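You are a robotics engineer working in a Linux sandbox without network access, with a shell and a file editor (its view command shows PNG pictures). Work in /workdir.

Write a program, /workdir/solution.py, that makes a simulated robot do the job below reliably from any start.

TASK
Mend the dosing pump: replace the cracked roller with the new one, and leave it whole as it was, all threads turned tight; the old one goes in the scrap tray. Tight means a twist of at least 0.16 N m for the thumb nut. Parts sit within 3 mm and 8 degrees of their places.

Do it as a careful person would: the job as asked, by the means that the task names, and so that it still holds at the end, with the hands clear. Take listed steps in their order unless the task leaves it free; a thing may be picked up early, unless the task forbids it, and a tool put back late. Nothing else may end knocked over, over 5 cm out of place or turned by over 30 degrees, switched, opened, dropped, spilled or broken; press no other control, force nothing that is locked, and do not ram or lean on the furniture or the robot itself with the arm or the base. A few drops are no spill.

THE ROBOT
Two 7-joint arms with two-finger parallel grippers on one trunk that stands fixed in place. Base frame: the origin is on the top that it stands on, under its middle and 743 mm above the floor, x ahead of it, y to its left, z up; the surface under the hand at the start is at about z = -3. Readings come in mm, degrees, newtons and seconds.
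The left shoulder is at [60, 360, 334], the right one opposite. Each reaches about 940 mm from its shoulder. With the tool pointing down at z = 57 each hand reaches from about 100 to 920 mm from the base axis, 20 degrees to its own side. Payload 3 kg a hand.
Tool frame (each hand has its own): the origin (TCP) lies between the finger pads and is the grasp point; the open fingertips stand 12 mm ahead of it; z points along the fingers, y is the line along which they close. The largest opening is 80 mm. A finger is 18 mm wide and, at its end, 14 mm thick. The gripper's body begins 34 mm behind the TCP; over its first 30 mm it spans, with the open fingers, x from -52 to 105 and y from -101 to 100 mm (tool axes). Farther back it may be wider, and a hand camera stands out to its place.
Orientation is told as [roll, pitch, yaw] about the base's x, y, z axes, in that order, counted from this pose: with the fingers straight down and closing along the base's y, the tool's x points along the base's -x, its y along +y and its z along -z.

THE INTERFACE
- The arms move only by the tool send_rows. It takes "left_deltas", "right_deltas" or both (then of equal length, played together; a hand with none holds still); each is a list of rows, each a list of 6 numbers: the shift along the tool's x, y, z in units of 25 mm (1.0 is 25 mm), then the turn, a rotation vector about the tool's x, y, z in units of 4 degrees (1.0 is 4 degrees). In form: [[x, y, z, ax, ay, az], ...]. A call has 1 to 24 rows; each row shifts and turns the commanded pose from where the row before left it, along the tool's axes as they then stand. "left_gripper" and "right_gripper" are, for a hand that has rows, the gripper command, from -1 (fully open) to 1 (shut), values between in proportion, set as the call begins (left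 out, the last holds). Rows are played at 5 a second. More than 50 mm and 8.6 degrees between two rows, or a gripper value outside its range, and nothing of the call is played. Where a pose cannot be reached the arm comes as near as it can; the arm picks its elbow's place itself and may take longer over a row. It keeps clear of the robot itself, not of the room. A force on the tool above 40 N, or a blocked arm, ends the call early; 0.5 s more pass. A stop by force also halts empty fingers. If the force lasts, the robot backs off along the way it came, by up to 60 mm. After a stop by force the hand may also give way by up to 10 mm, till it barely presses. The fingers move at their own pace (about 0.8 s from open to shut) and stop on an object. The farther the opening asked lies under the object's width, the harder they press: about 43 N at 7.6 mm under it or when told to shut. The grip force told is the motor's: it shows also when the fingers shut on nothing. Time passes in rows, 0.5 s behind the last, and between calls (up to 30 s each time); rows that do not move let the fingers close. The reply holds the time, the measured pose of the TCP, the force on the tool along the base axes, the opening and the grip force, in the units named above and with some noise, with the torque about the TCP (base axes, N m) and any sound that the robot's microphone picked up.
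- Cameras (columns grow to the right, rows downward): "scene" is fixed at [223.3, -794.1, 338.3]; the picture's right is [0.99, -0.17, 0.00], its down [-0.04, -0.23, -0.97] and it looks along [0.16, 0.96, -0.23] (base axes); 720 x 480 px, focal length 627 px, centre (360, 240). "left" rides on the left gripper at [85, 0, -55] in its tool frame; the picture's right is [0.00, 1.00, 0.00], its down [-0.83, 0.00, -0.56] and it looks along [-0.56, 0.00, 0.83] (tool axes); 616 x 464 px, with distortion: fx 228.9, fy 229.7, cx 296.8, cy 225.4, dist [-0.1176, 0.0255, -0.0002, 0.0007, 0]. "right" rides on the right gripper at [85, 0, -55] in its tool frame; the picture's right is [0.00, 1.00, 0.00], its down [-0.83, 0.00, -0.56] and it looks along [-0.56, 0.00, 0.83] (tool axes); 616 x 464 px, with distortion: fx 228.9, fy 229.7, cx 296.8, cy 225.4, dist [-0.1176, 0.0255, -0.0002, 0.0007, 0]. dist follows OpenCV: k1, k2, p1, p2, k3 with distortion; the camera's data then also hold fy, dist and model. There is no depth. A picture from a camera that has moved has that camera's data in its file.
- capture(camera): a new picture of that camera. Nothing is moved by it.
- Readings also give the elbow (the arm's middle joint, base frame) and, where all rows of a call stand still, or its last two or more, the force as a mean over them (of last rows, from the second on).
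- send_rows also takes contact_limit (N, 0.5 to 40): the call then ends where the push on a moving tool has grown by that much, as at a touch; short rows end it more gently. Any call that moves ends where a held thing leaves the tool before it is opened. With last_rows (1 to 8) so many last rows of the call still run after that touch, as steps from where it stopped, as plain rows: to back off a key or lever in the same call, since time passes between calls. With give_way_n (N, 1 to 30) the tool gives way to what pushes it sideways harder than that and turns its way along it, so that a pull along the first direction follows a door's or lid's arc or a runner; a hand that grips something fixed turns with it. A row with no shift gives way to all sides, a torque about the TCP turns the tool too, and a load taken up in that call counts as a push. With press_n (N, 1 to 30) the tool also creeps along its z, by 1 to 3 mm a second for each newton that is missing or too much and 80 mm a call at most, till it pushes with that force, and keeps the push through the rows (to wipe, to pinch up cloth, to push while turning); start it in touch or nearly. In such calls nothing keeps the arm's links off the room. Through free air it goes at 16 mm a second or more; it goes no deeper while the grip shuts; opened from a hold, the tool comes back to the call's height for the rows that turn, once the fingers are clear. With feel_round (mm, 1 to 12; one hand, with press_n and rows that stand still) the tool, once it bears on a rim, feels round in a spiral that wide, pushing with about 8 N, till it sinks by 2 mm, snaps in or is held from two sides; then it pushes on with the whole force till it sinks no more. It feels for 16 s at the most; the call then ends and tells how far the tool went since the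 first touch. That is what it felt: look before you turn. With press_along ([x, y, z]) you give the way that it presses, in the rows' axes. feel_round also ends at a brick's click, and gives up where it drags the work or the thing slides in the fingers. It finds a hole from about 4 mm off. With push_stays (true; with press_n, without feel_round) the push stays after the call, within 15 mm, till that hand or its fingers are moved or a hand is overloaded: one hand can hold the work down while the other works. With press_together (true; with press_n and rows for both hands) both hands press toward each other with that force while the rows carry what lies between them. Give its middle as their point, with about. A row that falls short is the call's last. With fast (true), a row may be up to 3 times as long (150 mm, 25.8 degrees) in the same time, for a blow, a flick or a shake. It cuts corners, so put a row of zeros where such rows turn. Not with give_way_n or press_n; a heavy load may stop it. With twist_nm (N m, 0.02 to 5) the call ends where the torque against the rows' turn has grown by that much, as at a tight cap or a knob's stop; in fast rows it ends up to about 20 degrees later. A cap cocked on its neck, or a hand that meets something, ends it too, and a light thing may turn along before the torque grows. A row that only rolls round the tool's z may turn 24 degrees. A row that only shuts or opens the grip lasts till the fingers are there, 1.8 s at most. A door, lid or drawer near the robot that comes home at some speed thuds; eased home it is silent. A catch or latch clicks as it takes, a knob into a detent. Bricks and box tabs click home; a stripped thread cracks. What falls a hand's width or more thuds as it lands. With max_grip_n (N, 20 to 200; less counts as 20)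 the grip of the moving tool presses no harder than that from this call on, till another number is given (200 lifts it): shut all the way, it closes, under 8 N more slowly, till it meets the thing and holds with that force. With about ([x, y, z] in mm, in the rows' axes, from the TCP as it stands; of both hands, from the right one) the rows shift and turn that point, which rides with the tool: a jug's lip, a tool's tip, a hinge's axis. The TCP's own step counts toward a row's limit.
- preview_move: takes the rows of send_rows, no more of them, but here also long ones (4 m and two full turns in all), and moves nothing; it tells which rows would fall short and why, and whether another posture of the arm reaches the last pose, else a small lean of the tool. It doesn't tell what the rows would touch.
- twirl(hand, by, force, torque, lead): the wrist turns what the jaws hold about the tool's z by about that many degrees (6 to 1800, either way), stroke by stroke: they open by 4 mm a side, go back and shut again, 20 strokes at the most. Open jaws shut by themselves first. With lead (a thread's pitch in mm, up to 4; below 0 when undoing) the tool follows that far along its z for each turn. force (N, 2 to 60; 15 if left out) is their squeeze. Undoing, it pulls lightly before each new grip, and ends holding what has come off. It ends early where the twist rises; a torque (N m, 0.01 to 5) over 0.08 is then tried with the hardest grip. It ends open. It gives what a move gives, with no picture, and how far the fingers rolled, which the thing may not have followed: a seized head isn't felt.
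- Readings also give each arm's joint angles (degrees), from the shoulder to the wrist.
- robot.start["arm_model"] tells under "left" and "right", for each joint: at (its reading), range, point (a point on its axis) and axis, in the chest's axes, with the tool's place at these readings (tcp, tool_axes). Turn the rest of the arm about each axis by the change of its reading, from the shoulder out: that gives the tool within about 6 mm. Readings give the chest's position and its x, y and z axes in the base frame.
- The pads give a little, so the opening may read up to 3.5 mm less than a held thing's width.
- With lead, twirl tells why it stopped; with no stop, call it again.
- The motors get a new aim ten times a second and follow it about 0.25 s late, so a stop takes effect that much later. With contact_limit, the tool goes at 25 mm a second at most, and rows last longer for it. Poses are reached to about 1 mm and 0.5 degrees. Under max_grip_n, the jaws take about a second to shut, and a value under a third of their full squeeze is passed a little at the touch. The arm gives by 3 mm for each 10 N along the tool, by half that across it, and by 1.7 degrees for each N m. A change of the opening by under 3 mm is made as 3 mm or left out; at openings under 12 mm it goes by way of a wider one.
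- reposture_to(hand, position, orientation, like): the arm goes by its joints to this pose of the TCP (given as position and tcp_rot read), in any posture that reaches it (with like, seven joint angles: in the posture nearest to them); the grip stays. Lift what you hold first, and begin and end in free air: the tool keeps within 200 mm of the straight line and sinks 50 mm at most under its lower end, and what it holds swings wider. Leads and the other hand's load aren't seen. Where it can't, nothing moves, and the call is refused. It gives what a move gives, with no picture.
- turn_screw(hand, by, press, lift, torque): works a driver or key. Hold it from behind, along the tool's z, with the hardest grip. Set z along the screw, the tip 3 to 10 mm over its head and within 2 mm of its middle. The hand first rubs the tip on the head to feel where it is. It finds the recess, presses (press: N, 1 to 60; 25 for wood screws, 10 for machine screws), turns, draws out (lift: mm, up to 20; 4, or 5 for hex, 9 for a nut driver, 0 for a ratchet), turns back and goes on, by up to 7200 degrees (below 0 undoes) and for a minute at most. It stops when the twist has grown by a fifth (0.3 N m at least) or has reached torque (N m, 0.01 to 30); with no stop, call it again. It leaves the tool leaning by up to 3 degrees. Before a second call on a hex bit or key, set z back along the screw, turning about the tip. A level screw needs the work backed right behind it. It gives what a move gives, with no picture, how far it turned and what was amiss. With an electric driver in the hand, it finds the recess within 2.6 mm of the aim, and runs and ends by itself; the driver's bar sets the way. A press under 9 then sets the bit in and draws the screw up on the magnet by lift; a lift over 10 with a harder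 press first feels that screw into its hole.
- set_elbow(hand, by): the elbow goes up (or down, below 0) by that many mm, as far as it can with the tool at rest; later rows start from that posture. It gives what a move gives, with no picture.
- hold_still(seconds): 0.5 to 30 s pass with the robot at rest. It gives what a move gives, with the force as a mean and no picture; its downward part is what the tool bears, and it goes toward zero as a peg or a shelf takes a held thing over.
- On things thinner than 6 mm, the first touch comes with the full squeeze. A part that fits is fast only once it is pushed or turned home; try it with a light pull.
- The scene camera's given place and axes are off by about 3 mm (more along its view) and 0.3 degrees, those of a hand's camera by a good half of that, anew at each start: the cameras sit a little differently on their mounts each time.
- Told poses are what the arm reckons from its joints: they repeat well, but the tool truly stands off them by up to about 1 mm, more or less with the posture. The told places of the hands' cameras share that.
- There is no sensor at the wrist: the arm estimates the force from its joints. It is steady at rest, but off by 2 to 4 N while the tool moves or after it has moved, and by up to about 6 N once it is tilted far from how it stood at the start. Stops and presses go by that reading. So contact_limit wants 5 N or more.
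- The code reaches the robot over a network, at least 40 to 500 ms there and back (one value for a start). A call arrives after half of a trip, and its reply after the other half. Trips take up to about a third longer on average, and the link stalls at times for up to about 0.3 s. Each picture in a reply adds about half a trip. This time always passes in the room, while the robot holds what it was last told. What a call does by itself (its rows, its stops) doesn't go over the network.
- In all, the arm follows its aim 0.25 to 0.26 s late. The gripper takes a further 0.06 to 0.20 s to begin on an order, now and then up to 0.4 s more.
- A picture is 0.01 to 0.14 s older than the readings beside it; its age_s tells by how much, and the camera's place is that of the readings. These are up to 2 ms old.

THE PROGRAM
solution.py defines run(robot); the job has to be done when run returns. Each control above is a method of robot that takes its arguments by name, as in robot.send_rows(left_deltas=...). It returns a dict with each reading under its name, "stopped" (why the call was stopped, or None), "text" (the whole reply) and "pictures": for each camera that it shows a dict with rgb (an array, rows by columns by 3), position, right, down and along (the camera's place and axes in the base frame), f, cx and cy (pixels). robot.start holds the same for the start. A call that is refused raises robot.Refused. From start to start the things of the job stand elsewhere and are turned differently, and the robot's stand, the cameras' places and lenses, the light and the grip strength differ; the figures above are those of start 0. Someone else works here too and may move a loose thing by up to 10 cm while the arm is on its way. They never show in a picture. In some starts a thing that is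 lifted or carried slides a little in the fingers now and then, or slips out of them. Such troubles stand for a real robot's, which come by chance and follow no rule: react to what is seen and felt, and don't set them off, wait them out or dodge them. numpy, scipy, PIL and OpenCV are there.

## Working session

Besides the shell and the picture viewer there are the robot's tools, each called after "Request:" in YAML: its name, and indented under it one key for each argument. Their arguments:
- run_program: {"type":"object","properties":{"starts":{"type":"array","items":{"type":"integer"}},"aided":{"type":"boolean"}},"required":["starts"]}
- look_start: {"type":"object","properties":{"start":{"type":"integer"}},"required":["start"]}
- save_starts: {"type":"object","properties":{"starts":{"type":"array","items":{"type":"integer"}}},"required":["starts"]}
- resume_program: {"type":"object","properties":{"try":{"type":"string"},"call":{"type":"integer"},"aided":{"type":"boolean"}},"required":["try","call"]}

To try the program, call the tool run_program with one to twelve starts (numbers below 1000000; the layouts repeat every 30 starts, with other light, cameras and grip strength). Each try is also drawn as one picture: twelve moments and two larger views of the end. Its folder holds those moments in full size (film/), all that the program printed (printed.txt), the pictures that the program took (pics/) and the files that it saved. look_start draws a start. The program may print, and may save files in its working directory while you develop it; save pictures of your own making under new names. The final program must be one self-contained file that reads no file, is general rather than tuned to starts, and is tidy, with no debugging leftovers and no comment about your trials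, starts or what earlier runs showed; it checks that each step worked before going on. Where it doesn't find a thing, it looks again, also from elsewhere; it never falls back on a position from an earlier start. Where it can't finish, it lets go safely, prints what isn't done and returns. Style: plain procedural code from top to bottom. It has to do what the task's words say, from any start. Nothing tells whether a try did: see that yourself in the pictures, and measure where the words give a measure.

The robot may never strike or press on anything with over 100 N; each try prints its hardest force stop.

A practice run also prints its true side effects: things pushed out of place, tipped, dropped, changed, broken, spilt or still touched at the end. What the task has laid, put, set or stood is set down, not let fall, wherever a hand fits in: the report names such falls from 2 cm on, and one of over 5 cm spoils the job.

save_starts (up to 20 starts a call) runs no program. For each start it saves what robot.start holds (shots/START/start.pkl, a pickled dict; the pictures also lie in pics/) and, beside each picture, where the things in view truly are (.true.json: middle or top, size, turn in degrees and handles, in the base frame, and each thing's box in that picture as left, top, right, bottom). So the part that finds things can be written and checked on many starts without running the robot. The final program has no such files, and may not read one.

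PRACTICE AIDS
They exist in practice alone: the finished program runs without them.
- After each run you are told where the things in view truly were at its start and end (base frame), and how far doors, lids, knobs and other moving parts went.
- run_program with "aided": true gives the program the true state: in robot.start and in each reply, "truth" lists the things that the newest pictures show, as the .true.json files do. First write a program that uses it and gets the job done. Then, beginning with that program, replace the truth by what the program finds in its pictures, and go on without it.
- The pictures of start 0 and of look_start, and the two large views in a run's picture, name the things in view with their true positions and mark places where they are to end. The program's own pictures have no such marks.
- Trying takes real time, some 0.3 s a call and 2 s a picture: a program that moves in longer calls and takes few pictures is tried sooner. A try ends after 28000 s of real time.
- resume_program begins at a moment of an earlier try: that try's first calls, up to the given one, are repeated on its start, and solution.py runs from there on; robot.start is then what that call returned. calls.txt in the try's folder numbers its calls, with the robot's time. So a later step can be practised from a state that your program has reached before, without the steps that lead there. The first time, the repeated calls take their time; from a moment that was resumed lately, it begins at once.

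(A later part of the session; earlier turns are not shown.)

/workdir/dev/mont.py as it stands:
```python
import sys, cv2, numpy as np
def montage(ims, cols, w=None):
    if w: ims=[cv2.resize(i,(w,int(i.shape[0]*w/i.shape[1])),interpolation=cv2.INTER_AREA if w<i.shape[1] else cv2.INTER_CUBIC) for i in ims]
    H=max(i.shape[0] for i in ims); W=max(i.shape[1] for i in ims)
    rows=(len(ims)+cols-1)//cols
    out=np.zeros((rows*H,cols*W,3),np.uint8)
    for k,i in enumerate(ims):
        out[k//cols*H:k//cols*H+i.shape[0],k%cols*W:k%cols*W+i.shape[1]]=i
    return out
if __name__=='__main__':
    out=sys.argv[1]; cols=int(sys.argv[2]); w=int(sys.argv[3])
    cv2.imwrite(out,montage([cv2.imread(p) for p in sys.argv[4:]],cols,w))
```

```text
truly, at the start (base frame, mm): pump roller middle [373.0, -42.0, 52.0], turned -86.0 degrees; pump roller middle [371.0, -11.0, 52.0], turned -86.0 degrees; rotor plate middle [359.0, -28.0, 69.0], turned -86.0 degrees; thumb nut middle [363.0, -27.0, 82.0], turned -86.0 degrees; pump cover middle [363.0, -27.0, 75.0], turned -86.0 degrees; cracked roller middle [345.0, -29.0, 52.0], turned -86.0 degrees; scrap top [381.0, -307.0, -5.0], turned -89.0 degrees; leaflet middle [577.0, -89.0, 132.0], turned -86.0 degrees; scrap tray middle [381.0, -307.0, 5.0], turned -89.0 degrees
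truly, at the end (base frame, mm): new roller middle [263.0, 232.0, 1.0], turned 125.0 degrees; pump roller middle [373.0, -42.0, 52.0], turned -86.0 degrees; pump roller middle [371.0, -11.0, 52.0], turned -86.0 degrees; rotor plate middle [359.0, -28.0, 69.0], turned -86.0 degrees; thumb nut middle [363.0, -27.0, 82.0], turned -86.0 degrees; pump cover middle [363.0, -27.0, 75.0], turned -86.0 degrees; cracked roller middle [345.0, -29.0, 52.0], turned -86.0 degrees; scrap top [381.0, -307.0, -5.0], turned -89.0 degrees; leaflet middle [577.0, -89.0, 132.0], turned -86.0 degrees; scrap tray middle [381.0, -307.0, 5.0], turned -89.0 degrees
] w 49.6 0.1 [40, 34, 21, 110, -18, 40, 72] 
  79.8 move [ 374.  -180.    61.5] [374.0, -179.7, 61.7] [0.2, 0.2, 0.0] F [0.6, -3.3, 2.5] w 49.6 0.1 [41, 38, 19, 109, -20, 36, 73] 
  81.3 jaws [374.0, -179.4, 61.2] [0.3, 0.2, 0.0] F [0.41, -3.13, 2.23] w 26.6 41.6 [41, 38, 19, 109, -20, 36, 73] 
         T pump cover [374.0, -179.0, 28.0] -86.0 0 [-9.0, 66.0] rel [  0.    0.4 -33.2]
  83.8 move [ 374.  -180.   178.5] [373.9, -179.4, 178.4] [0.1, 0.0, 0.0] F [1.2, -0.9, -0.4] w 26.6 40.8 [37, 26, 25, 110, -14, 48, 69] 
  86.4 move [363.  -27.  178.5] [363.0, -26.8, 178.4] [0.1, 0.0, 0.0] F [0.7, -2.8, 0.5] w 26.6 41.1 [26, 5, 26, 139, -4, 37, 54] 
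         T pump cover [363.0, -27.0, 146.0] -86.0 0 [108.0, 183.0] rel [  0.   -0.2 -32.4]
  88.7 move [363.  -27.  123.5] [362.2, -27.0, 123.4] [0.1, 0.0, -0.1] F [1.0, -1.5, 1.3] w 26.6 40.6 [28, 13, 23, 139, -10, 30, 60] 
  92.5 move [363.  -27.  103.5] [363.0, -27.2, 109.1] [0.1, 0.0, 0.0] F [1.3, -2.3, 3.3] w 26.6 40.9 [28, 15, 22, 139, -12, 28, 61] ["stopped in row 14 (left hand): the force on the tool changed by as much as was asked; the commanded pose now lies on the row's line, as far along as the tool got"]
         T pump cover [363.0, -27.0, 76.0] -86.0 0 [39.0, 114.0] rel [  0.    0.2 -33.1]
rest 0.5999999999999943
  93.8 jaws [363.0, -27.2, 109.1] [0.1, 0.0, 0.0] F [1.21, -2.28, 2.78] w 39.7 0.1 [28, 15, 22, 139, -12, 28, 61] 
  95.1 jaws [363.0, -27.1, 109.1] [0.2, 0.0, 0.0] F [1.19, -2.26, 2.74] w 26.6 41.0 [28, 15, 22, 139, -12, 28, 61] 
  96.8 push [362.8, -27.2, 109.0] [0.1, -0.1, 0.0] F [1.81, -2.29, 7.27] w 26.6 41.3 [28, 15, 22, 139, -13, 28, 61] 
  98.5 push [363.2, -27.7, 108.9] [0.2, 0.0, 0.0] F [-0.41, 0.33, 13.13] w 26.6 41.2 [28, 15, 22, 139, -13, 28, 61] 
 100.3 push [362.8, -27.1, 107.9] [0.2, -0.1, 0.0] F [-1.41, 1.52, 16.3] w 26.6 41.1 [28, 15, 22, 139, -13, 28, 61] ['heard: snap']
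 102.0 push [362.8, -27.1, 107.9] [0.2, -0.1, 0.0] F [-4.29, 3.48, 21.65] w 26.6 41.2 [28, 15, 22, 139, -13, 28, 61] 
 103.2 move [363.  -27.2 108.1] [362.8, -27.1, 107.9] [0.2, -0.1, 0.0] F [-0.1, -2.0, 4.3] w 26.6 40.8 [28, 15, 22, 139, -13, 28, 61] 
home -0.5999999999999943
 104.5 jaws [362.8, -27.1, 107.9] [0.2, -0.1, 0.0] F [0.46, -2.45, 3.22] w 49.7 0.0 [28, 15, 22, 139, -13, 28, 61] 
         T pump cover [363.0, -27.0, 75.0] -86.0 0 [38.0, 112.0] rel [  0.2   0.1 -32.9]
 105.6 move [363. -27. 142.] [362.2, -26.4, 142.2] [0.1, -0.1, 0.0] F [2.4, -1.5, -0.5] w 49.7 0.0 [27, 10, 24, 139, -8, 32, 58]

start 11: the program ran to its end; ended at 78 s after 65 calls; force stops 0; side effects: none; picture: runs/016_start11/film.png
truly, at the start (base frame, mm): new roller middle [401.0, 151.0, 8.0], turned 134.0 degrees; pump roller middle [293.0, 80.0, 58.0], turned -92.0 degrees; pump roller middle [293.0, 111.0, 58.0], turned -92.0 degrees; rotor plate middle [280.0, 96.0, 76.0], turned -92.0 degrees; thumb nut middle [284.0, 96.0, 88.0], turned -92.0 degrees; pump cover middle [284.0, 96.0, 82.0], turned -92.0 degrees; cracked roller middle [267.0, 96.0, 58.0], turned -92.0 degrees; scrap top [276.0, -184.0, 2.0], turned -95.0 degrees; leaflet middle [590.0, 22.0, 122.0], turned -77.0 degrees
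truly, at the end (base frame, mm): new roller middle [401.0, 151.0, 8.0], turned 134.0 degrees; pump roller middle [293.0, 80.0, 58.0], turned -92.0 degrees; pump roller middle [293.0, 111.0, 58.0], turned -92.0 degrees; rotor plate middle [280.0, 96.0, 76.0], turned -92.0 degrees; thumb nut middle [284.0, 96.0, 88.0], turned -92.0 degrees; pump cover middle [284.0, 96.0, 82.0], turned -92.0 degrees; cracked roller middle [267.0, 96.0, 58.0], turned -92.0 degrees; scrap top [276.0, -184.0, 2.0], turned -95.0 degrees; scrap tray middle [276.0, -184.0, 12.0], turned -95.0 degrees; leaflet middle [590.0, 22.0, 122.0], turned -77.0 degrees
-2.1, -0.5, -0.4] w 49.3 0.1 [18, 17, 41, 142, -24, 27, 80] 
  57.9 move [279.  -57.   68.1] [279.1, -56.4, 67.9] [-0.2, 0.1, 0.0] F [-2.2, -1.0, 0.7] w 49.3 0.0 [24, 23, 34, 141, -32, 23, 85] 
  59.1 jaws [279.1, -56.3, 67.9] [-0.2, 0.1, 0.0] F [-2.28, -0.92, 0.89] w 26.6 45.5 [24, 23, 34, 141, -32, 23, 85] 
         T pump cover [279.0, -56.0, 35.0] -92.0 0 [-2.0, 72.0] rel [ -0.1   0.3 -32.9]
  61.2 move [279.  -57.  184.5] [279.0, -56.4, 184.7] [-0.2, 0.1, -0.1] F [-0.6, -1.8, -0.3] w 26.6 45.0 [12, 1, 50, 143, -1, 37, 63] 
  63.4 move [284.   96.  184.5] [283.4, 96.3, 184.6] [0.0, -0.1, 0.0] F [-3.0, -1.3, 0.8] w 26.6 45.1 [16, -24, 39, 164, 25, 38, 32] 
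         T pump cover [283.0, 96.0, 152.0] -92.0 0 [115.0, 189.0] rel [ -0.4  -0.3 -32.6]
  64.8 move [284.   96.  129.5] [283.6, 96.2, 129.0] [0.0, 0.0, 0.0] F [0.0, -1.4, -0.2] w 26.6 45.4 [11, -11, 44, 166, 19, 24, 36] 
  67.9 move [284.   96.  109.5] [284.3, 96.2, 115.8] [0.0, 0.3, 0.0] F [-2.3, -0.2, 2.0] w 26.6 45.0 [9, -7, 45, 165, 16, 21, 39] ["stopped in row 12 (left hand): the force on the tool changed by as much as was asked; the commanded pose now lies on the row's line, as far along as the tool got"]
         T pump cover [284.0, 96.0, 83.0] -92.0 0 [46.0, 120.0] rel [ -0.3  -0.2 -32.8]
rest 1.2999999999999972
  68.8 jaws [283.2, 96.2, 115.7] [0.0, 0.3, 0.0] F [-2.42, -0.61, -0.22] w 39.5 0.0 [9, -8, 45, 166, 16, 21, 39] 
  70.0 jaws [283.4, 96.0, 115.9] [-0.1, -0.1, 0.0] F [-2.33, -1.41, -0.9] w 26.6 45.1 [9, -8, 45, 166, 16, 20, 39] 
  71.4 push [283.4, 95.7, 114.8] [0.0, -0.1, 0.0] F [-2.62, -0.61, 6.54] w 26.6 45.0 [8, -7, 45, 166, 15, 20, 39] ['heard: snap']
  72.7 push [283.4, 95.7, 114.8] [-0.1, -0.1, 0.0] F [-6.88, -2.17, 11.65] w 26.6 45.2 [8, -7, 45, 166, 15, 20, 39] 
  74.1 push [283.4, 95.6, 114.8] [0.0, -0.1, 0.0] F [-9.11, 0.87, 19.64] w 26.6 45.0 [8, -7, 45, 166, 15, 20, 39] 
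  75.4 push [283.4, 95.6, 114.8] [0.0, -0.1, 0.0] F [-11.26, 4.24, 27.81] w 26.6 45.3 [8, -7, 45, 166, 15, 20, 39] 
  76.2 move [284.3  96.2 114.8] [283.4, 95.7, 114.8] [-0.1, -0.1, 0.0] F [-4.2, -5.4, 1.0] w 26.6 45.3 [8, -7, 45, 166, 15, 20, 39] 
home 0.29999999999999716
  77.6 jaws [283.3, 95.7, 114.7] [-0.1, -0.1, 0.0] F [-2.49, -2.03, -0.34] w 50.4 0.0 [8, -7, 45, 166, 15, 20, 39] 
         T pump cover [284.0, 96.0, 82.0] -92.0 0 [45.0, 119.0] rel [  0.7   0.3 -32.7]
  78.3 move [284.  96. 149.] [283.3, 96.1, 148.5] [-0.1, -0.2, 0.0] F [-1.1, 0.0, -0.3] w 50.4 0.0 [14, -16, 42, 165, 23, 29, 34]

start 12: the program ran to its end; ended at 82 s after 65 calls; force stops 0; side effects: none; picture: runs/016_start12/film.png
truly, at the start (base frame, mm): new roller middle [147.0, 118.0, 5.0], turned 95.0 degrees; pump roller middle [284.0, 103.0, 56.0], turned -87.0 degrees; pump roller middle [282.0, 134.0, 56.0], turned -87.0 degrees; rotor plate middle [269.0, 117.0, 73.0], turned -87.0 degrees; thumb nut middle [274.0, 118.0, 86.0], turned -87.0 degrees; pump cover middle [274.0, 118.0, 79.0], turned -87.0 degrees; cracked roller middle [256.0, 117.0, 56.0], turned -87.0 degrees; scrap top [290.0, -162.0, -1.0], turned -90.0 degrees; leaflet middle [559.0, 53.0, 127.0], turned -69.0 degrees
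truly, at the end (base frame, mm): new roller middle [147.0, 118.0, 5.0], turned 95.0 degrees; pump roller middle [284.0, 103.0, 56.0], turned -87.0 degrees; pump roller middle [282.0, 134.0, 56.0], turned -87.0 degrees; rotor plate middle [269.0, 117.0, 73.0], turned -87.0 degrees; thumb nut middle [274.0, 118.0, 86.0], turned -87.0 degrees; pump cover middle [274.0, 118.0, 79.0], turned -87.0 degrees; cracked roller middle [256.0, 117.0, 56.0], turned -87.0 degrees; scrap top [290.0, -162.0, -1.0], turned -90.0 degrees; leaflet middle [559.0, 53.0, 127.0], turned -69.0 degrees; scrap tray middle [290.0, -162.0, 8.0], turned -90.0 degrees
.1 [17, 14, 40, 146, -22, 25, 76] 
  59.6 move [282.  -35.   66.5] [281.8, -35.0, 66.4] [-0.3, 0.0, -0.1] F [1.8, -1.2, -0.2] w 49.6 0.1 [23, 20, 32, 144, -31, 21, 83] 
  60.8 jaws [281.9, -35.0, 66.4] [-0.3, 0.0, -0.1] F [1.96, -1.21, -0.05] w 26.6 43.9 [23, 20, 32, 144, -31, 21, 83] 
         T pump cover [282.0, -35.0, 33.0] -87.0 0 [-5.0, 70.0] rel [  0.1   0.  -33.4]
  62.9 move [282.  -35.  183.1] [281.8, -34.5, 183.7] [-0.3, 0.1, -0.1] F [1.9, -0.4, -1.6] w 26.6 43.7 [12, -3, 49, 146, 4, 36, 58] 
  65.1 move [274.  118.  183.1] [274.2, 118.9, 182.6] [-0.4, 0.1, -0.1] F [4.0, -1.8, -1.9] w 26.6 44.0 [19, -28, 35, 168, 27, 38, 30] 
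         T pump cover [275.0, 118.0, 149.0] -86.0 0 [111.0, 186.0] rel [  0.8  -0.9 -33.6]
  66.6 move [274.  118.  128.1] [274.2, 118.3, 127.6] [-0.3, 0.0, -0.1] F [2.1, 0.4, 2.2] w 26.6 43.6 [15, -14, 40, 169, 24, 24, 32] 
  69.7 move [274.  118.  108.1] [274.3, 117.7, 115.1] [-0.1, -0.2, -0.1] F [0.1, -1.3, 1.3] w 26.6 43.6 [13, -11, 42, 169, 21, 20, 34] ["stopped in row 13 (left hand): the force on the tool changed by as much as was asked; the commanded pose now lies on the row's line, as far along as the tool got"]
         T pump cover [275.0, 117.0, 81.0] -87.0 1 [43.0, 119.0] rel [  0.7  -0.7 -34.1]
rest 2.0
  70.7 jaws [274.3, 117.7, 114.0] [-0.1, -0.2, -0.1] F [0.65, -1.79, -0.41] w 39.6 0.0 [13, -10, 42, 169, 21, 20, 34] 
  71.7 jaws [274.3, 117.7, 114.1] [-0.2, -0.2, -0.1] F [1.08, -1.85, -1.05] w 26.6 44.2 [13, -11, 42, 169, 21, 19, 34] 
  73.1 push [274.1, 117.9, 114.0] [-0.2, -0.3, -0.1] F [0.77, -1.9, 2.03] w 26.6 43.9 [13, -11, 42, 170, 21, 19, 34] 
  74.5 push [274.7, 117.5, 113.6] [-0.1, -0.2, -0.2] F [-1.14, 0.19, 9.45] w 26.6 43.5 [13, -10, 42, 169, 21, 19, 34] ['heard: snap']
  75.8 push [274.5, 118.1, 112.8] [-0.2, -0.2, -0.2] F [-2.41, 2.84, 14.45] w 26.6 43.5 [13, -10, 42, 170, 21, 19, 34] 
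  77.2 push [274.5, 118.1, 112.8] [-0.2, -0.2, -0.2] F [-4.34, 5.55, 21.85] w 26.6 44.3 [13, -10, 42, 170, 21, 19, 34] 
  78.8 move [274.3 117.7 114.1] [274.5, 118.2, 112.8] [-0.2, 0.0, -0.2] F [1.6, -1.7, -1.1] w 26.6 43.2 [13, -10, 41, 169, 21, 19, 34] 
home -0.29999999999999716
  80.7 jaws [273.9, 118.4, 113.6] [-0.2, 0.0, -0.2] F [1.87, -1.87, -2.08] w 49.6 0.1 [13, -10, 41, 170, 21, 20, 34] 
         T pump cover [274.0, 118.0, 79.0] -87.0 0 [42.0, 117.0] rel [  0.1  -0.4 -34.6]
  81.5 move [274. 118. 147.] [273.9, 119.1, 145.9] [-0.3, 0.0, -0.2] F [0.7, -0.1, 0.0] w 49.6 0.1 [17, -19, 38, 169, 26, 29, 31]
```

```bash
cd /workdir; ls; ls dev runs; cat dev/lib1.py; cat dev/geo.py; cat dev/show.py; sed -n 1,200p solution.py | tail -n +100
```

```text
dev
pics
runs
shots
solution.py
start0
dev:
geo.py
lib0.py
lib1.py
m.png
mont.py
show.py

runs:
003_start0
004_start0
005_start0
006_start0
007_start0
008_start0
009_start0
010_start0
011_start0
012_start0
013_start0
014_start0
015_start0
016_start1
016_start10
016_start11
016_start12
016_start2
016_start3
016_start4
016_start5
016_start6
016_start7
016_start8
016_start9
import pickle
from types import SimpleNamespace
import cv2
import numpy as np
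from scipy.spatial.transform import Rotation

DOWN = np.diag([-1.0, 1.0, -1.0])
UP = np.array([0.0, 0.0, 1.0])
S = SimpleNamespace()

def axes(yaw, pitch=0.0):
    return Rotation.from_euler('ZY', [yaw, pitch], degrees=True).as_matrix() @ DOWN

def measured(hand='left'):
    R = Rotation.from_euler('xyz', S.reply[hand + '_tcp_rot'], degrees=True).as_matrix() @ DOWN
    return np.array(S.reply[hand + '_position'], float), R

def path_rows(poses):
    rows = []
    for (p0, R0), (p1, R1) in zip(poses, poses[1:]):
        turn = Rotation.from_matrix(R0.T @ R1).as_rotvec(degrees=True)
        rows.append([float(v) for v in np.r_[R0.T @ (p1 - p0) / 25, turn / 4]])
    return rows

def note(r, what=''):
    S.reply = r
    ex=[l for l in r['text'].split('\n') if not l.startswith(('left_','right_','chest','clock','left joints','right joints'))]
    print('%6.1f'%r['clock'],what,r['left_position'],r['left_tcp_rot'],'F',r.get('left_mean force',r['left_contact_force']),'w',r['left_width'],r['left_gripper_force'],[round(j) for j in r['left_joint angles']],ex or '')
    return r

def move(p, yaw=None, pitch=None, step=35.0, **opts):
    p=np.array(p,float)
    yaw = S.yaw if yaw is None else yaw
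    pitch = S.pitch if pitch is None else pitch
    n = int(max(1, np.ceil(np.linalg.norm(p - S.p) / step), np.ceil(np.hypot(yaw - S.yaw, pitch - S.pitch) / 7.5)))
    way = [(S.p + (p - S.p) * t, axes(S.yaw + (yaw - S.yaw) * t, S.pitch + (pitch - S.pitch) * t)) for t in np.linspace(0, 1, n + 1)]
    way[0] = (S.p, S.R)
    rows = path_rows(way)
    S.p, S.R, S.yaw, S.pitch = p, axes(yaw, pitch), yaw, pitch
    for i in range(0, n, 24):
        r = note(S.robot.send_rows(left_deltas=rows[i:i + 24], **opts),'move '+str(np.round(p,1)))
        if r['stopped']:
            S.p, S.R = measured()
            return r['stopped']
    if np.linalg.norm(measured()[0]-p)>3: print('   SHORT', measured()[0]-p)

def jaws(width, **opts):
    note(S.robot.send_rows(left_deltas=[[0] * 6], left_gripper=float(np.clip(1 - width / 40, -1, 1)), **opts),'jaws')
    return S.reply['left_width']

def snap(name, cam='left'):
    r = S.robot.capture(camera=cam)
    pickle.dump(dict(S.reply, pictures=r['pictures'], truth=r.get('truth')), open(name + '.pkl', 'wb'))
    S.reply['truth']=r.get('truth')
    for t in r.get('truth') or []: S.T[t['name']]=t

def tr(*names):
    for t in S.reply['truth']:
        S.T[t['name']]=t
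        if t['name'] in names: print('         T',t['name'],t['centre'],t['yaw'],t['tilt'],t['foot_top_z'],'rel',np.round(np.array(t['centre'])-S.reply['left_position'],1))

def begin(robot):
    S.robot=robot; S.reply=robot.start; S.T={}
    tr()
    S.p,S.R=measured(); S.yaw=0.;S.pitch=0.
    p,R=measured('right')
    q=np.array([350,-560,520.]); up=p+[0,0,60]
    way=[(p,R),((p+up)/2,R)]+[(up+(q-up)*t,R) for t in np.linspace(0,1,19)]
    note(robot.send_rows(right_deltas=path_rows(way)),'park'); print(S.reply['right_position'])
import numpy as np, cv2, pickle, itertools
from scipy.spatial.transform import Rotation as Rot
R0=np.diag([-1.,1.,-1.])
def rpy(a): return Rot.from_euler('xyz',a,degrees=True).as_matrix()@R0
def proj(pic,P):
    P=np.atleast_2d(P)-pic['position']
    x=P@pic['right']/(P@pic['along']); y=P@pic['down']/(P@pic['along'])
    if 'dist' in pic:
        k1,k2,p1,p2,k3=pic['dist']; r=x*x+y*y; d=1+k1*r+k2*r*r+k3*r**3
        x,y=x*d+2*p1*x*y+p2*(r+2*x*x), y*d+p1*(r+2*y*y)+2*p2*x*y
    return np.c_[pic['f']*x+pic['cx'],pic.get('fy',pic['f'])*y+pic['cy']]
def box(lo,hi):
    c=np.array(list(itertools.product(*zip(lo,hi))),float)
    return [np.linspace(c[i],c[j],8) for i in range(8) for j in range(i) if (c[i]!=c[j]).sum()==1]
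def circ(c,r,n=60):
    a=np.linspace(0,2*np.pi,n); return np.c_[c[0]+r*np.cos(a),c[1]+r*np.sin(a),np.full(n,c[2])]
def draw(im,pic,lines,sc,off=(0,0),col=(0,255,0)):
    for l in lines:
        uv=(proj(pic,l)-off+0.5)*sc-0.5
        cv2.polylines(im,[np.round(uv*16).astype(np.int32)],False,col,1,cv2.LINE_AA,4)
def load(p):
    r=pickle.load(open(p,'rb')); return r,list(r['pictures'].values())[0]
def crop(pic,b,sc): return cv2.resize(pic['rgb'][b[1]:b[3],b[0]:b[2],::-1],None,fx=sc,fy=sc,interpolation=cv2.INTER_CUBIC).copy()
import sys,pickle,cv2,numpy as np
sys.path.insert(0,'/workdir/dev')
from mont import montage
d=sys.argv[1]; cols=int(sys.argv[2]); sc=float(sys.argv[3]); crop=None
names=sys.argv[4:]
if ',' in names[0]:
    crop=[int(v) for v in names[0].split(',')]; names=names[1:]
ims=[]
for n in names:
    r=pickle.load(open(f'{d}/{n}.pkl','rb'))
    im=list(r['pictures'].values())[0]['rgb'][...,::-1].copy()
    if crop: im=im[crop[1]:crop[3],crop[0]:crop[2]]
    im=cv2.resize(im,None,fx=sc,fy=sc,interpolation=cv2.INTER_CUBIC)
    cv2.putText(im,n,(5,20),0,0.7,(0,255,255),2)
    ims.append(im)
cv2.imwrite('/workdir/dev/m.png',montage(ims,cols))
    nt=top-25*s
    move(at(0,0,nt+30),0); snap('h0')
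    move(at(60,0,nt+30),0); snap('h1')
    move(at(0,0,nt+30),-80); snap('h2')
    move(at(0,0,nt+30),-160); snap('h3')
    move(at(0,0,nt+30),0)
    n=np.array(S.T['new roller']['centre'])
    d=n[:2]-[60,360]; far=np.linalg.norm(d); t=n[:2]+d/far*max(0,310-far)
    move([t[0],t[1],tab+130],0,0); snap('r0'); tr('new roller')
    move(at(0,0,nt+40),0,0)
    move([q[0],q[1],nt+40]); snap('c2'); tr('pump cover')
    k=S.T['pump cover']['centre']
    move([k[0],k[1],pq[2]+35]); move([k[0],k[1],pq[2]],step=5,contact_limit=8); jaws(0); tr('pump cover')
    if move([k[0],k[1],p0[2]+70],step=15): return
    if move(at(0,0,p0[2]+70),step=20): return
    tr('pump cover'); snap('c3')
    if move(at(0,0,p0[2]+15),step=15): return
    move(at(0,0,p0[2]-5),step=1.5,contact_limit=8); tr('pump cover'); print('rest',measured()[0][2]-p0[2])
    jaws(40); jaws(0)
    for i in range(4):
        note(robot.send_rows(left_deltas=[[0,0,0.04,0,0,0],[0,0,0.04,0,0,0],[0]*6,[0]*6]),'push'); S.p=S.p-[0,0,2]
    move(S.p+[0,0,7]); print('home',measured()[0][2]-p0[2])
    jaws(50); tr('pump cover'); move(at(0,0,top+30)); snap('k6')
```

```bash
cd /workdir; for i in 1 2 3 4 5 6 7 8 9 10 11 12; do echo "== $i"; grep -E "touch|base height" runs/016_start$i/printed.txt | head -5; done; ls runs/016_start1; cat shots/0/pics/*scene*.true.json | head -80
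```

```text
== 1
touch -17.0 0.9555555555555556
base height 48.872093023255815
== 2
touch -16.900000000000006 0.9555555555555556
base height 48.66279069767442
== 3
touch -18.299999999999997 1.0222222222222221
base height 49.01086956521739
== 4
touch -18.099999999999994 1.0
base height 49.0
== 5
touch -17.599999999999994 0.9555555555555556
base height 48.872093023255815
== 6
touch -16.5 0.9555555555555556
base height 49.081395348837205
== 7
touch -18.0 0.9666666666666667
base height 48.827586206896555
== 8
touch -18.0 0.9777777777777777
base height 48.57954545454545
== 9
touch -17.0 0.9888888888888889
base height 48.53932584269663
== 10
touch -17.099999999999994 0.9555555555555556
base height 49.18604651162791
== 11
touch -17.5 0.9555555555555556
base height 48.55813953488372
== 12
touch -17.200000000000003 0.9555555555555556
base height 48.767441860465105
c0.pkl
c1.pkl
c2.pkl
c3.pkl
calls.txt
film
film.png
h0.pkl
h1.pkl
h2.pkl
h3.pkl
k0.pkl
k1.pkl
k2.pkl
k3.pkl
k4.pkl
k5.pkl
k6.pkl
pics
printed.txt
r0.pkl
s0.pkl
s1.pkl
s2.pkl
s3.pkl
solution.py
{"time_s": 0.0, "things": [{"name": "new roller", "centre": [164.0, 62.0, 8.0], "size": [20.0, 20.0, 22.0], "yaw": -17.0, "tilt": 0, "foot_top_z": [-3.0, 19.0], "box": [211, 318, 225, 337]}, {"name": "pump roller", "centre": [370.0, 84.0, 61.0], "size": [20.0, 20.0, 22.0], "yaw": -94.0, "tilt": 0, "foot_top_z": [50.0, 72.0], "box": [353, 273, 366, 286]}, {"name": "pump roller", "centre": [373.0, 116.0, 61.0], "size": [20.0, 20.0, 22.0], "yaw": -94.0, "tilt": 0, "foot_top_z": [50.0, 72.0]}, {"name": "rotor plate", "centre": [358.0, 101.0, 79.0], "size": [47.0, 43.0, 15.0], "yaw": -94.0, "tilt": 0, "foot_top_z": [72.0, 87.0], "box": [335, 261, 364, 275]}, {"name": "thumb nut", "centre": [362.0, 101.0, 93.0], "size": [29.0, 29.0, 15.0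], "yaw": -94.0, "tilt": 0, "foot_top_z": [85.0, 100.0], "box": [342, 250, 362, 263]}, {"name": "pump cover", "centre": [362.0, 101.0, 86.0], "size": [90.0, 90.0, 78.0], "yaw": -94.0, "tilt": 0, "foot_top_z": [46.0, 125.0], "box": [322, 235, 382, 296]}, {"name": "cracked roller", "centre": [344.0, 102.0, 61.0], "size": [20.0, 20.0, 22.0], "yaw": -94.0, "tilt": 0, "foot_top_z": [50.0, 72.0], "box": [333, 271, 346, 286]}, {"name": "scrap", "top": [341.0, -178.0, 1.0], "size": [110.0, 91.0], "yaw": -97.0}, {"name": "leaflet", "centre": [631.0, 137.0, 132.0], "size": [427.0, 196.0, 270.0], "yaw": -78.0, "tilt": 0, "foot_top_z": [-3.0, 267.0], "box": [401, 128, 656, 360]}, {"name": "scrap tray", "centre": [341.0, -178.0, 10.0], "size": [116.0, 97.0, 26.0], "yaw": -97.0, "tilt": 0, "foot_top_z": [-3.0, 24.0], "box": [328, 362, 424, 434]}]}
```

```bash
cd /workdir; cat solution.py | sed -n 68,102p; cat dev/mont.py; python dev/show.py runs/016_start2 3 1.0 s0 s1 s2 s3 k0 k1
```

```text
    way=[(p,R),((p+up)/2,R)]+[(up+(q-up)*t,R) for t in np.linspace(0,1,19)]
    note(robot.send_rows(right_deltas=path_rows(way)),'park'); print(S.reply['right_position'])
def run(robot):
    begin(robot)
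    move(S.p+[0,0,30])
    move([400,200,340],0,20); snap('s0')
    move([400,-100,340],0,20); snap('s1')
    move([520,50,345],0,20); snap('s2')
    move([330,50,300],0,0); snap('s3')
    c=np.array(S.T['thumb nut']['centre']); top=S.T['pump cover']['foot_top_z'][1]; s=S.T['pump cover']['size'][0]/90; tab=top-128*s
    yaw=S.T['thumb nut']['yaw']+90
    at=lambda dx,dy,z: np.array([c[0]+dx,c[1]+dy,z])
    move(at(60,0,top+50),0,0,left_gripper=-0.25); snap('k0')
    move(at(0,0,top+30),-60); snap('k1')
    move(at(0,0,top+30),0); snap('k2')
    move(at(0,0,top+3))
    move(at(0,0,top-12),step=1.5,contact_limit=6); print('touch',S.reply['left_position'][2]-12-top,s)
    move(S.p+[0,0,1.5]); snap('k3')
    w=jaws(0); p0=measured()[0]; tr('pump cover'); snap('k4')
    move(S.p+[0,0,15],step=2); tr('pump cover')
    move(S.p+[0,0,55],step=12); tr('pump cover')
    n=S.T['new roller']['centre'] if 'new roller' in S.T else [0,0,0]
    R=Rotation.from_euler('z',yaw,degrees=True).as_matrix()
    spots=[at(0,0,0)+R@v for v in ([0,-153,0],[-70,-150,0],[-115,-100,0])]
    q=[v for v in spots if np.hypot(*(v-n)[:2])>75][0]
    if move([q[0],q[1],S.p[2]],step=20): return
    tr('pump cover'); snap('k5')
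    zt=p0[2]-49.5*s
    if move([q[0],q[1],zt+10],step=15): return
    tr('pump cover')
    move([q[0],q[1],zt-10],step=2,contact_limit=6); tr('pump cover'); pq=measured()[0]; print('base height',(p0[2]-pq[2])/s)
    jaws(50); move(pq+[0,0,35]); snap('c0'); move([q[0],q[1],top+40]); snap('c1')
    nt=top-25*s
    move(at(0,0,nt+30),0); snap('h0')
    move(at(60,0,nt+30),0); snap('h1')
import sys, cv2, numpy as np
def montage(ims, cols, w=None):
    if w: ims=[cv2.resize(i,(w,int(i.shape[0]*w/i.shape[1])),interpolation=cv2.INTER_AREA if w<i.shape[1] else cv2.INTER_CUBIC) for i in ims]
    H=max(i.shape[0] for i in ims); W=max(i.shape[1] for i in ims)
    rows=(len(ims)+cols-1)//cols
    out=np.zeros((rows*H,cols*W,3),np.uint8)
    for k,i in enumerate(ims):
        out[k//cols*H:k//cols*H+i.shape[0],k%cols*W:k%cols*W+i.shape[1]]=i
    return out
if __name__=='__main__':
    out=sys.argv[1]; cols=int(sys.argv[2]); w=int(sys.argv[3])
    cv2.imwrite(out,montage([cv2.imread(p) for p in sys.argv[4:]],cols,w))
```

View /workdir/dev/m.png

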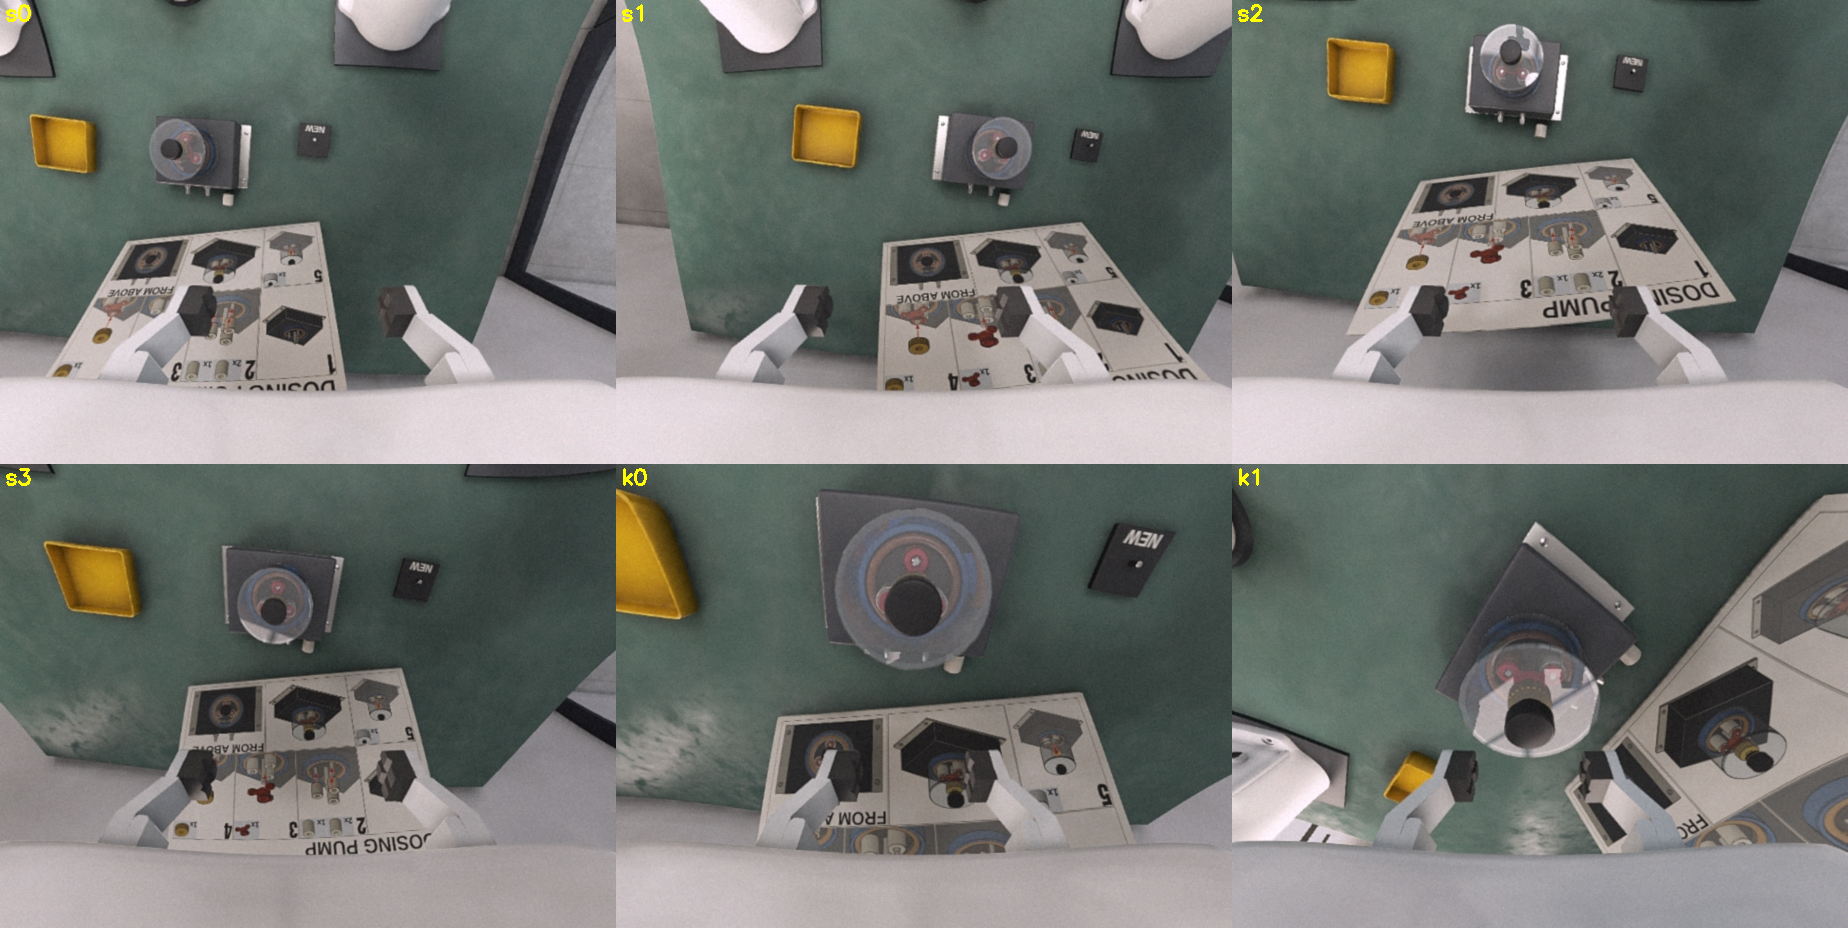

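```bash
cd /workdir; python dev/show.py runs/016_start2 4 0.8 k2 k3 k4 k5 c0 c1 h0 h1 h2 h3 r0 c3
```

```text
(no output)
```

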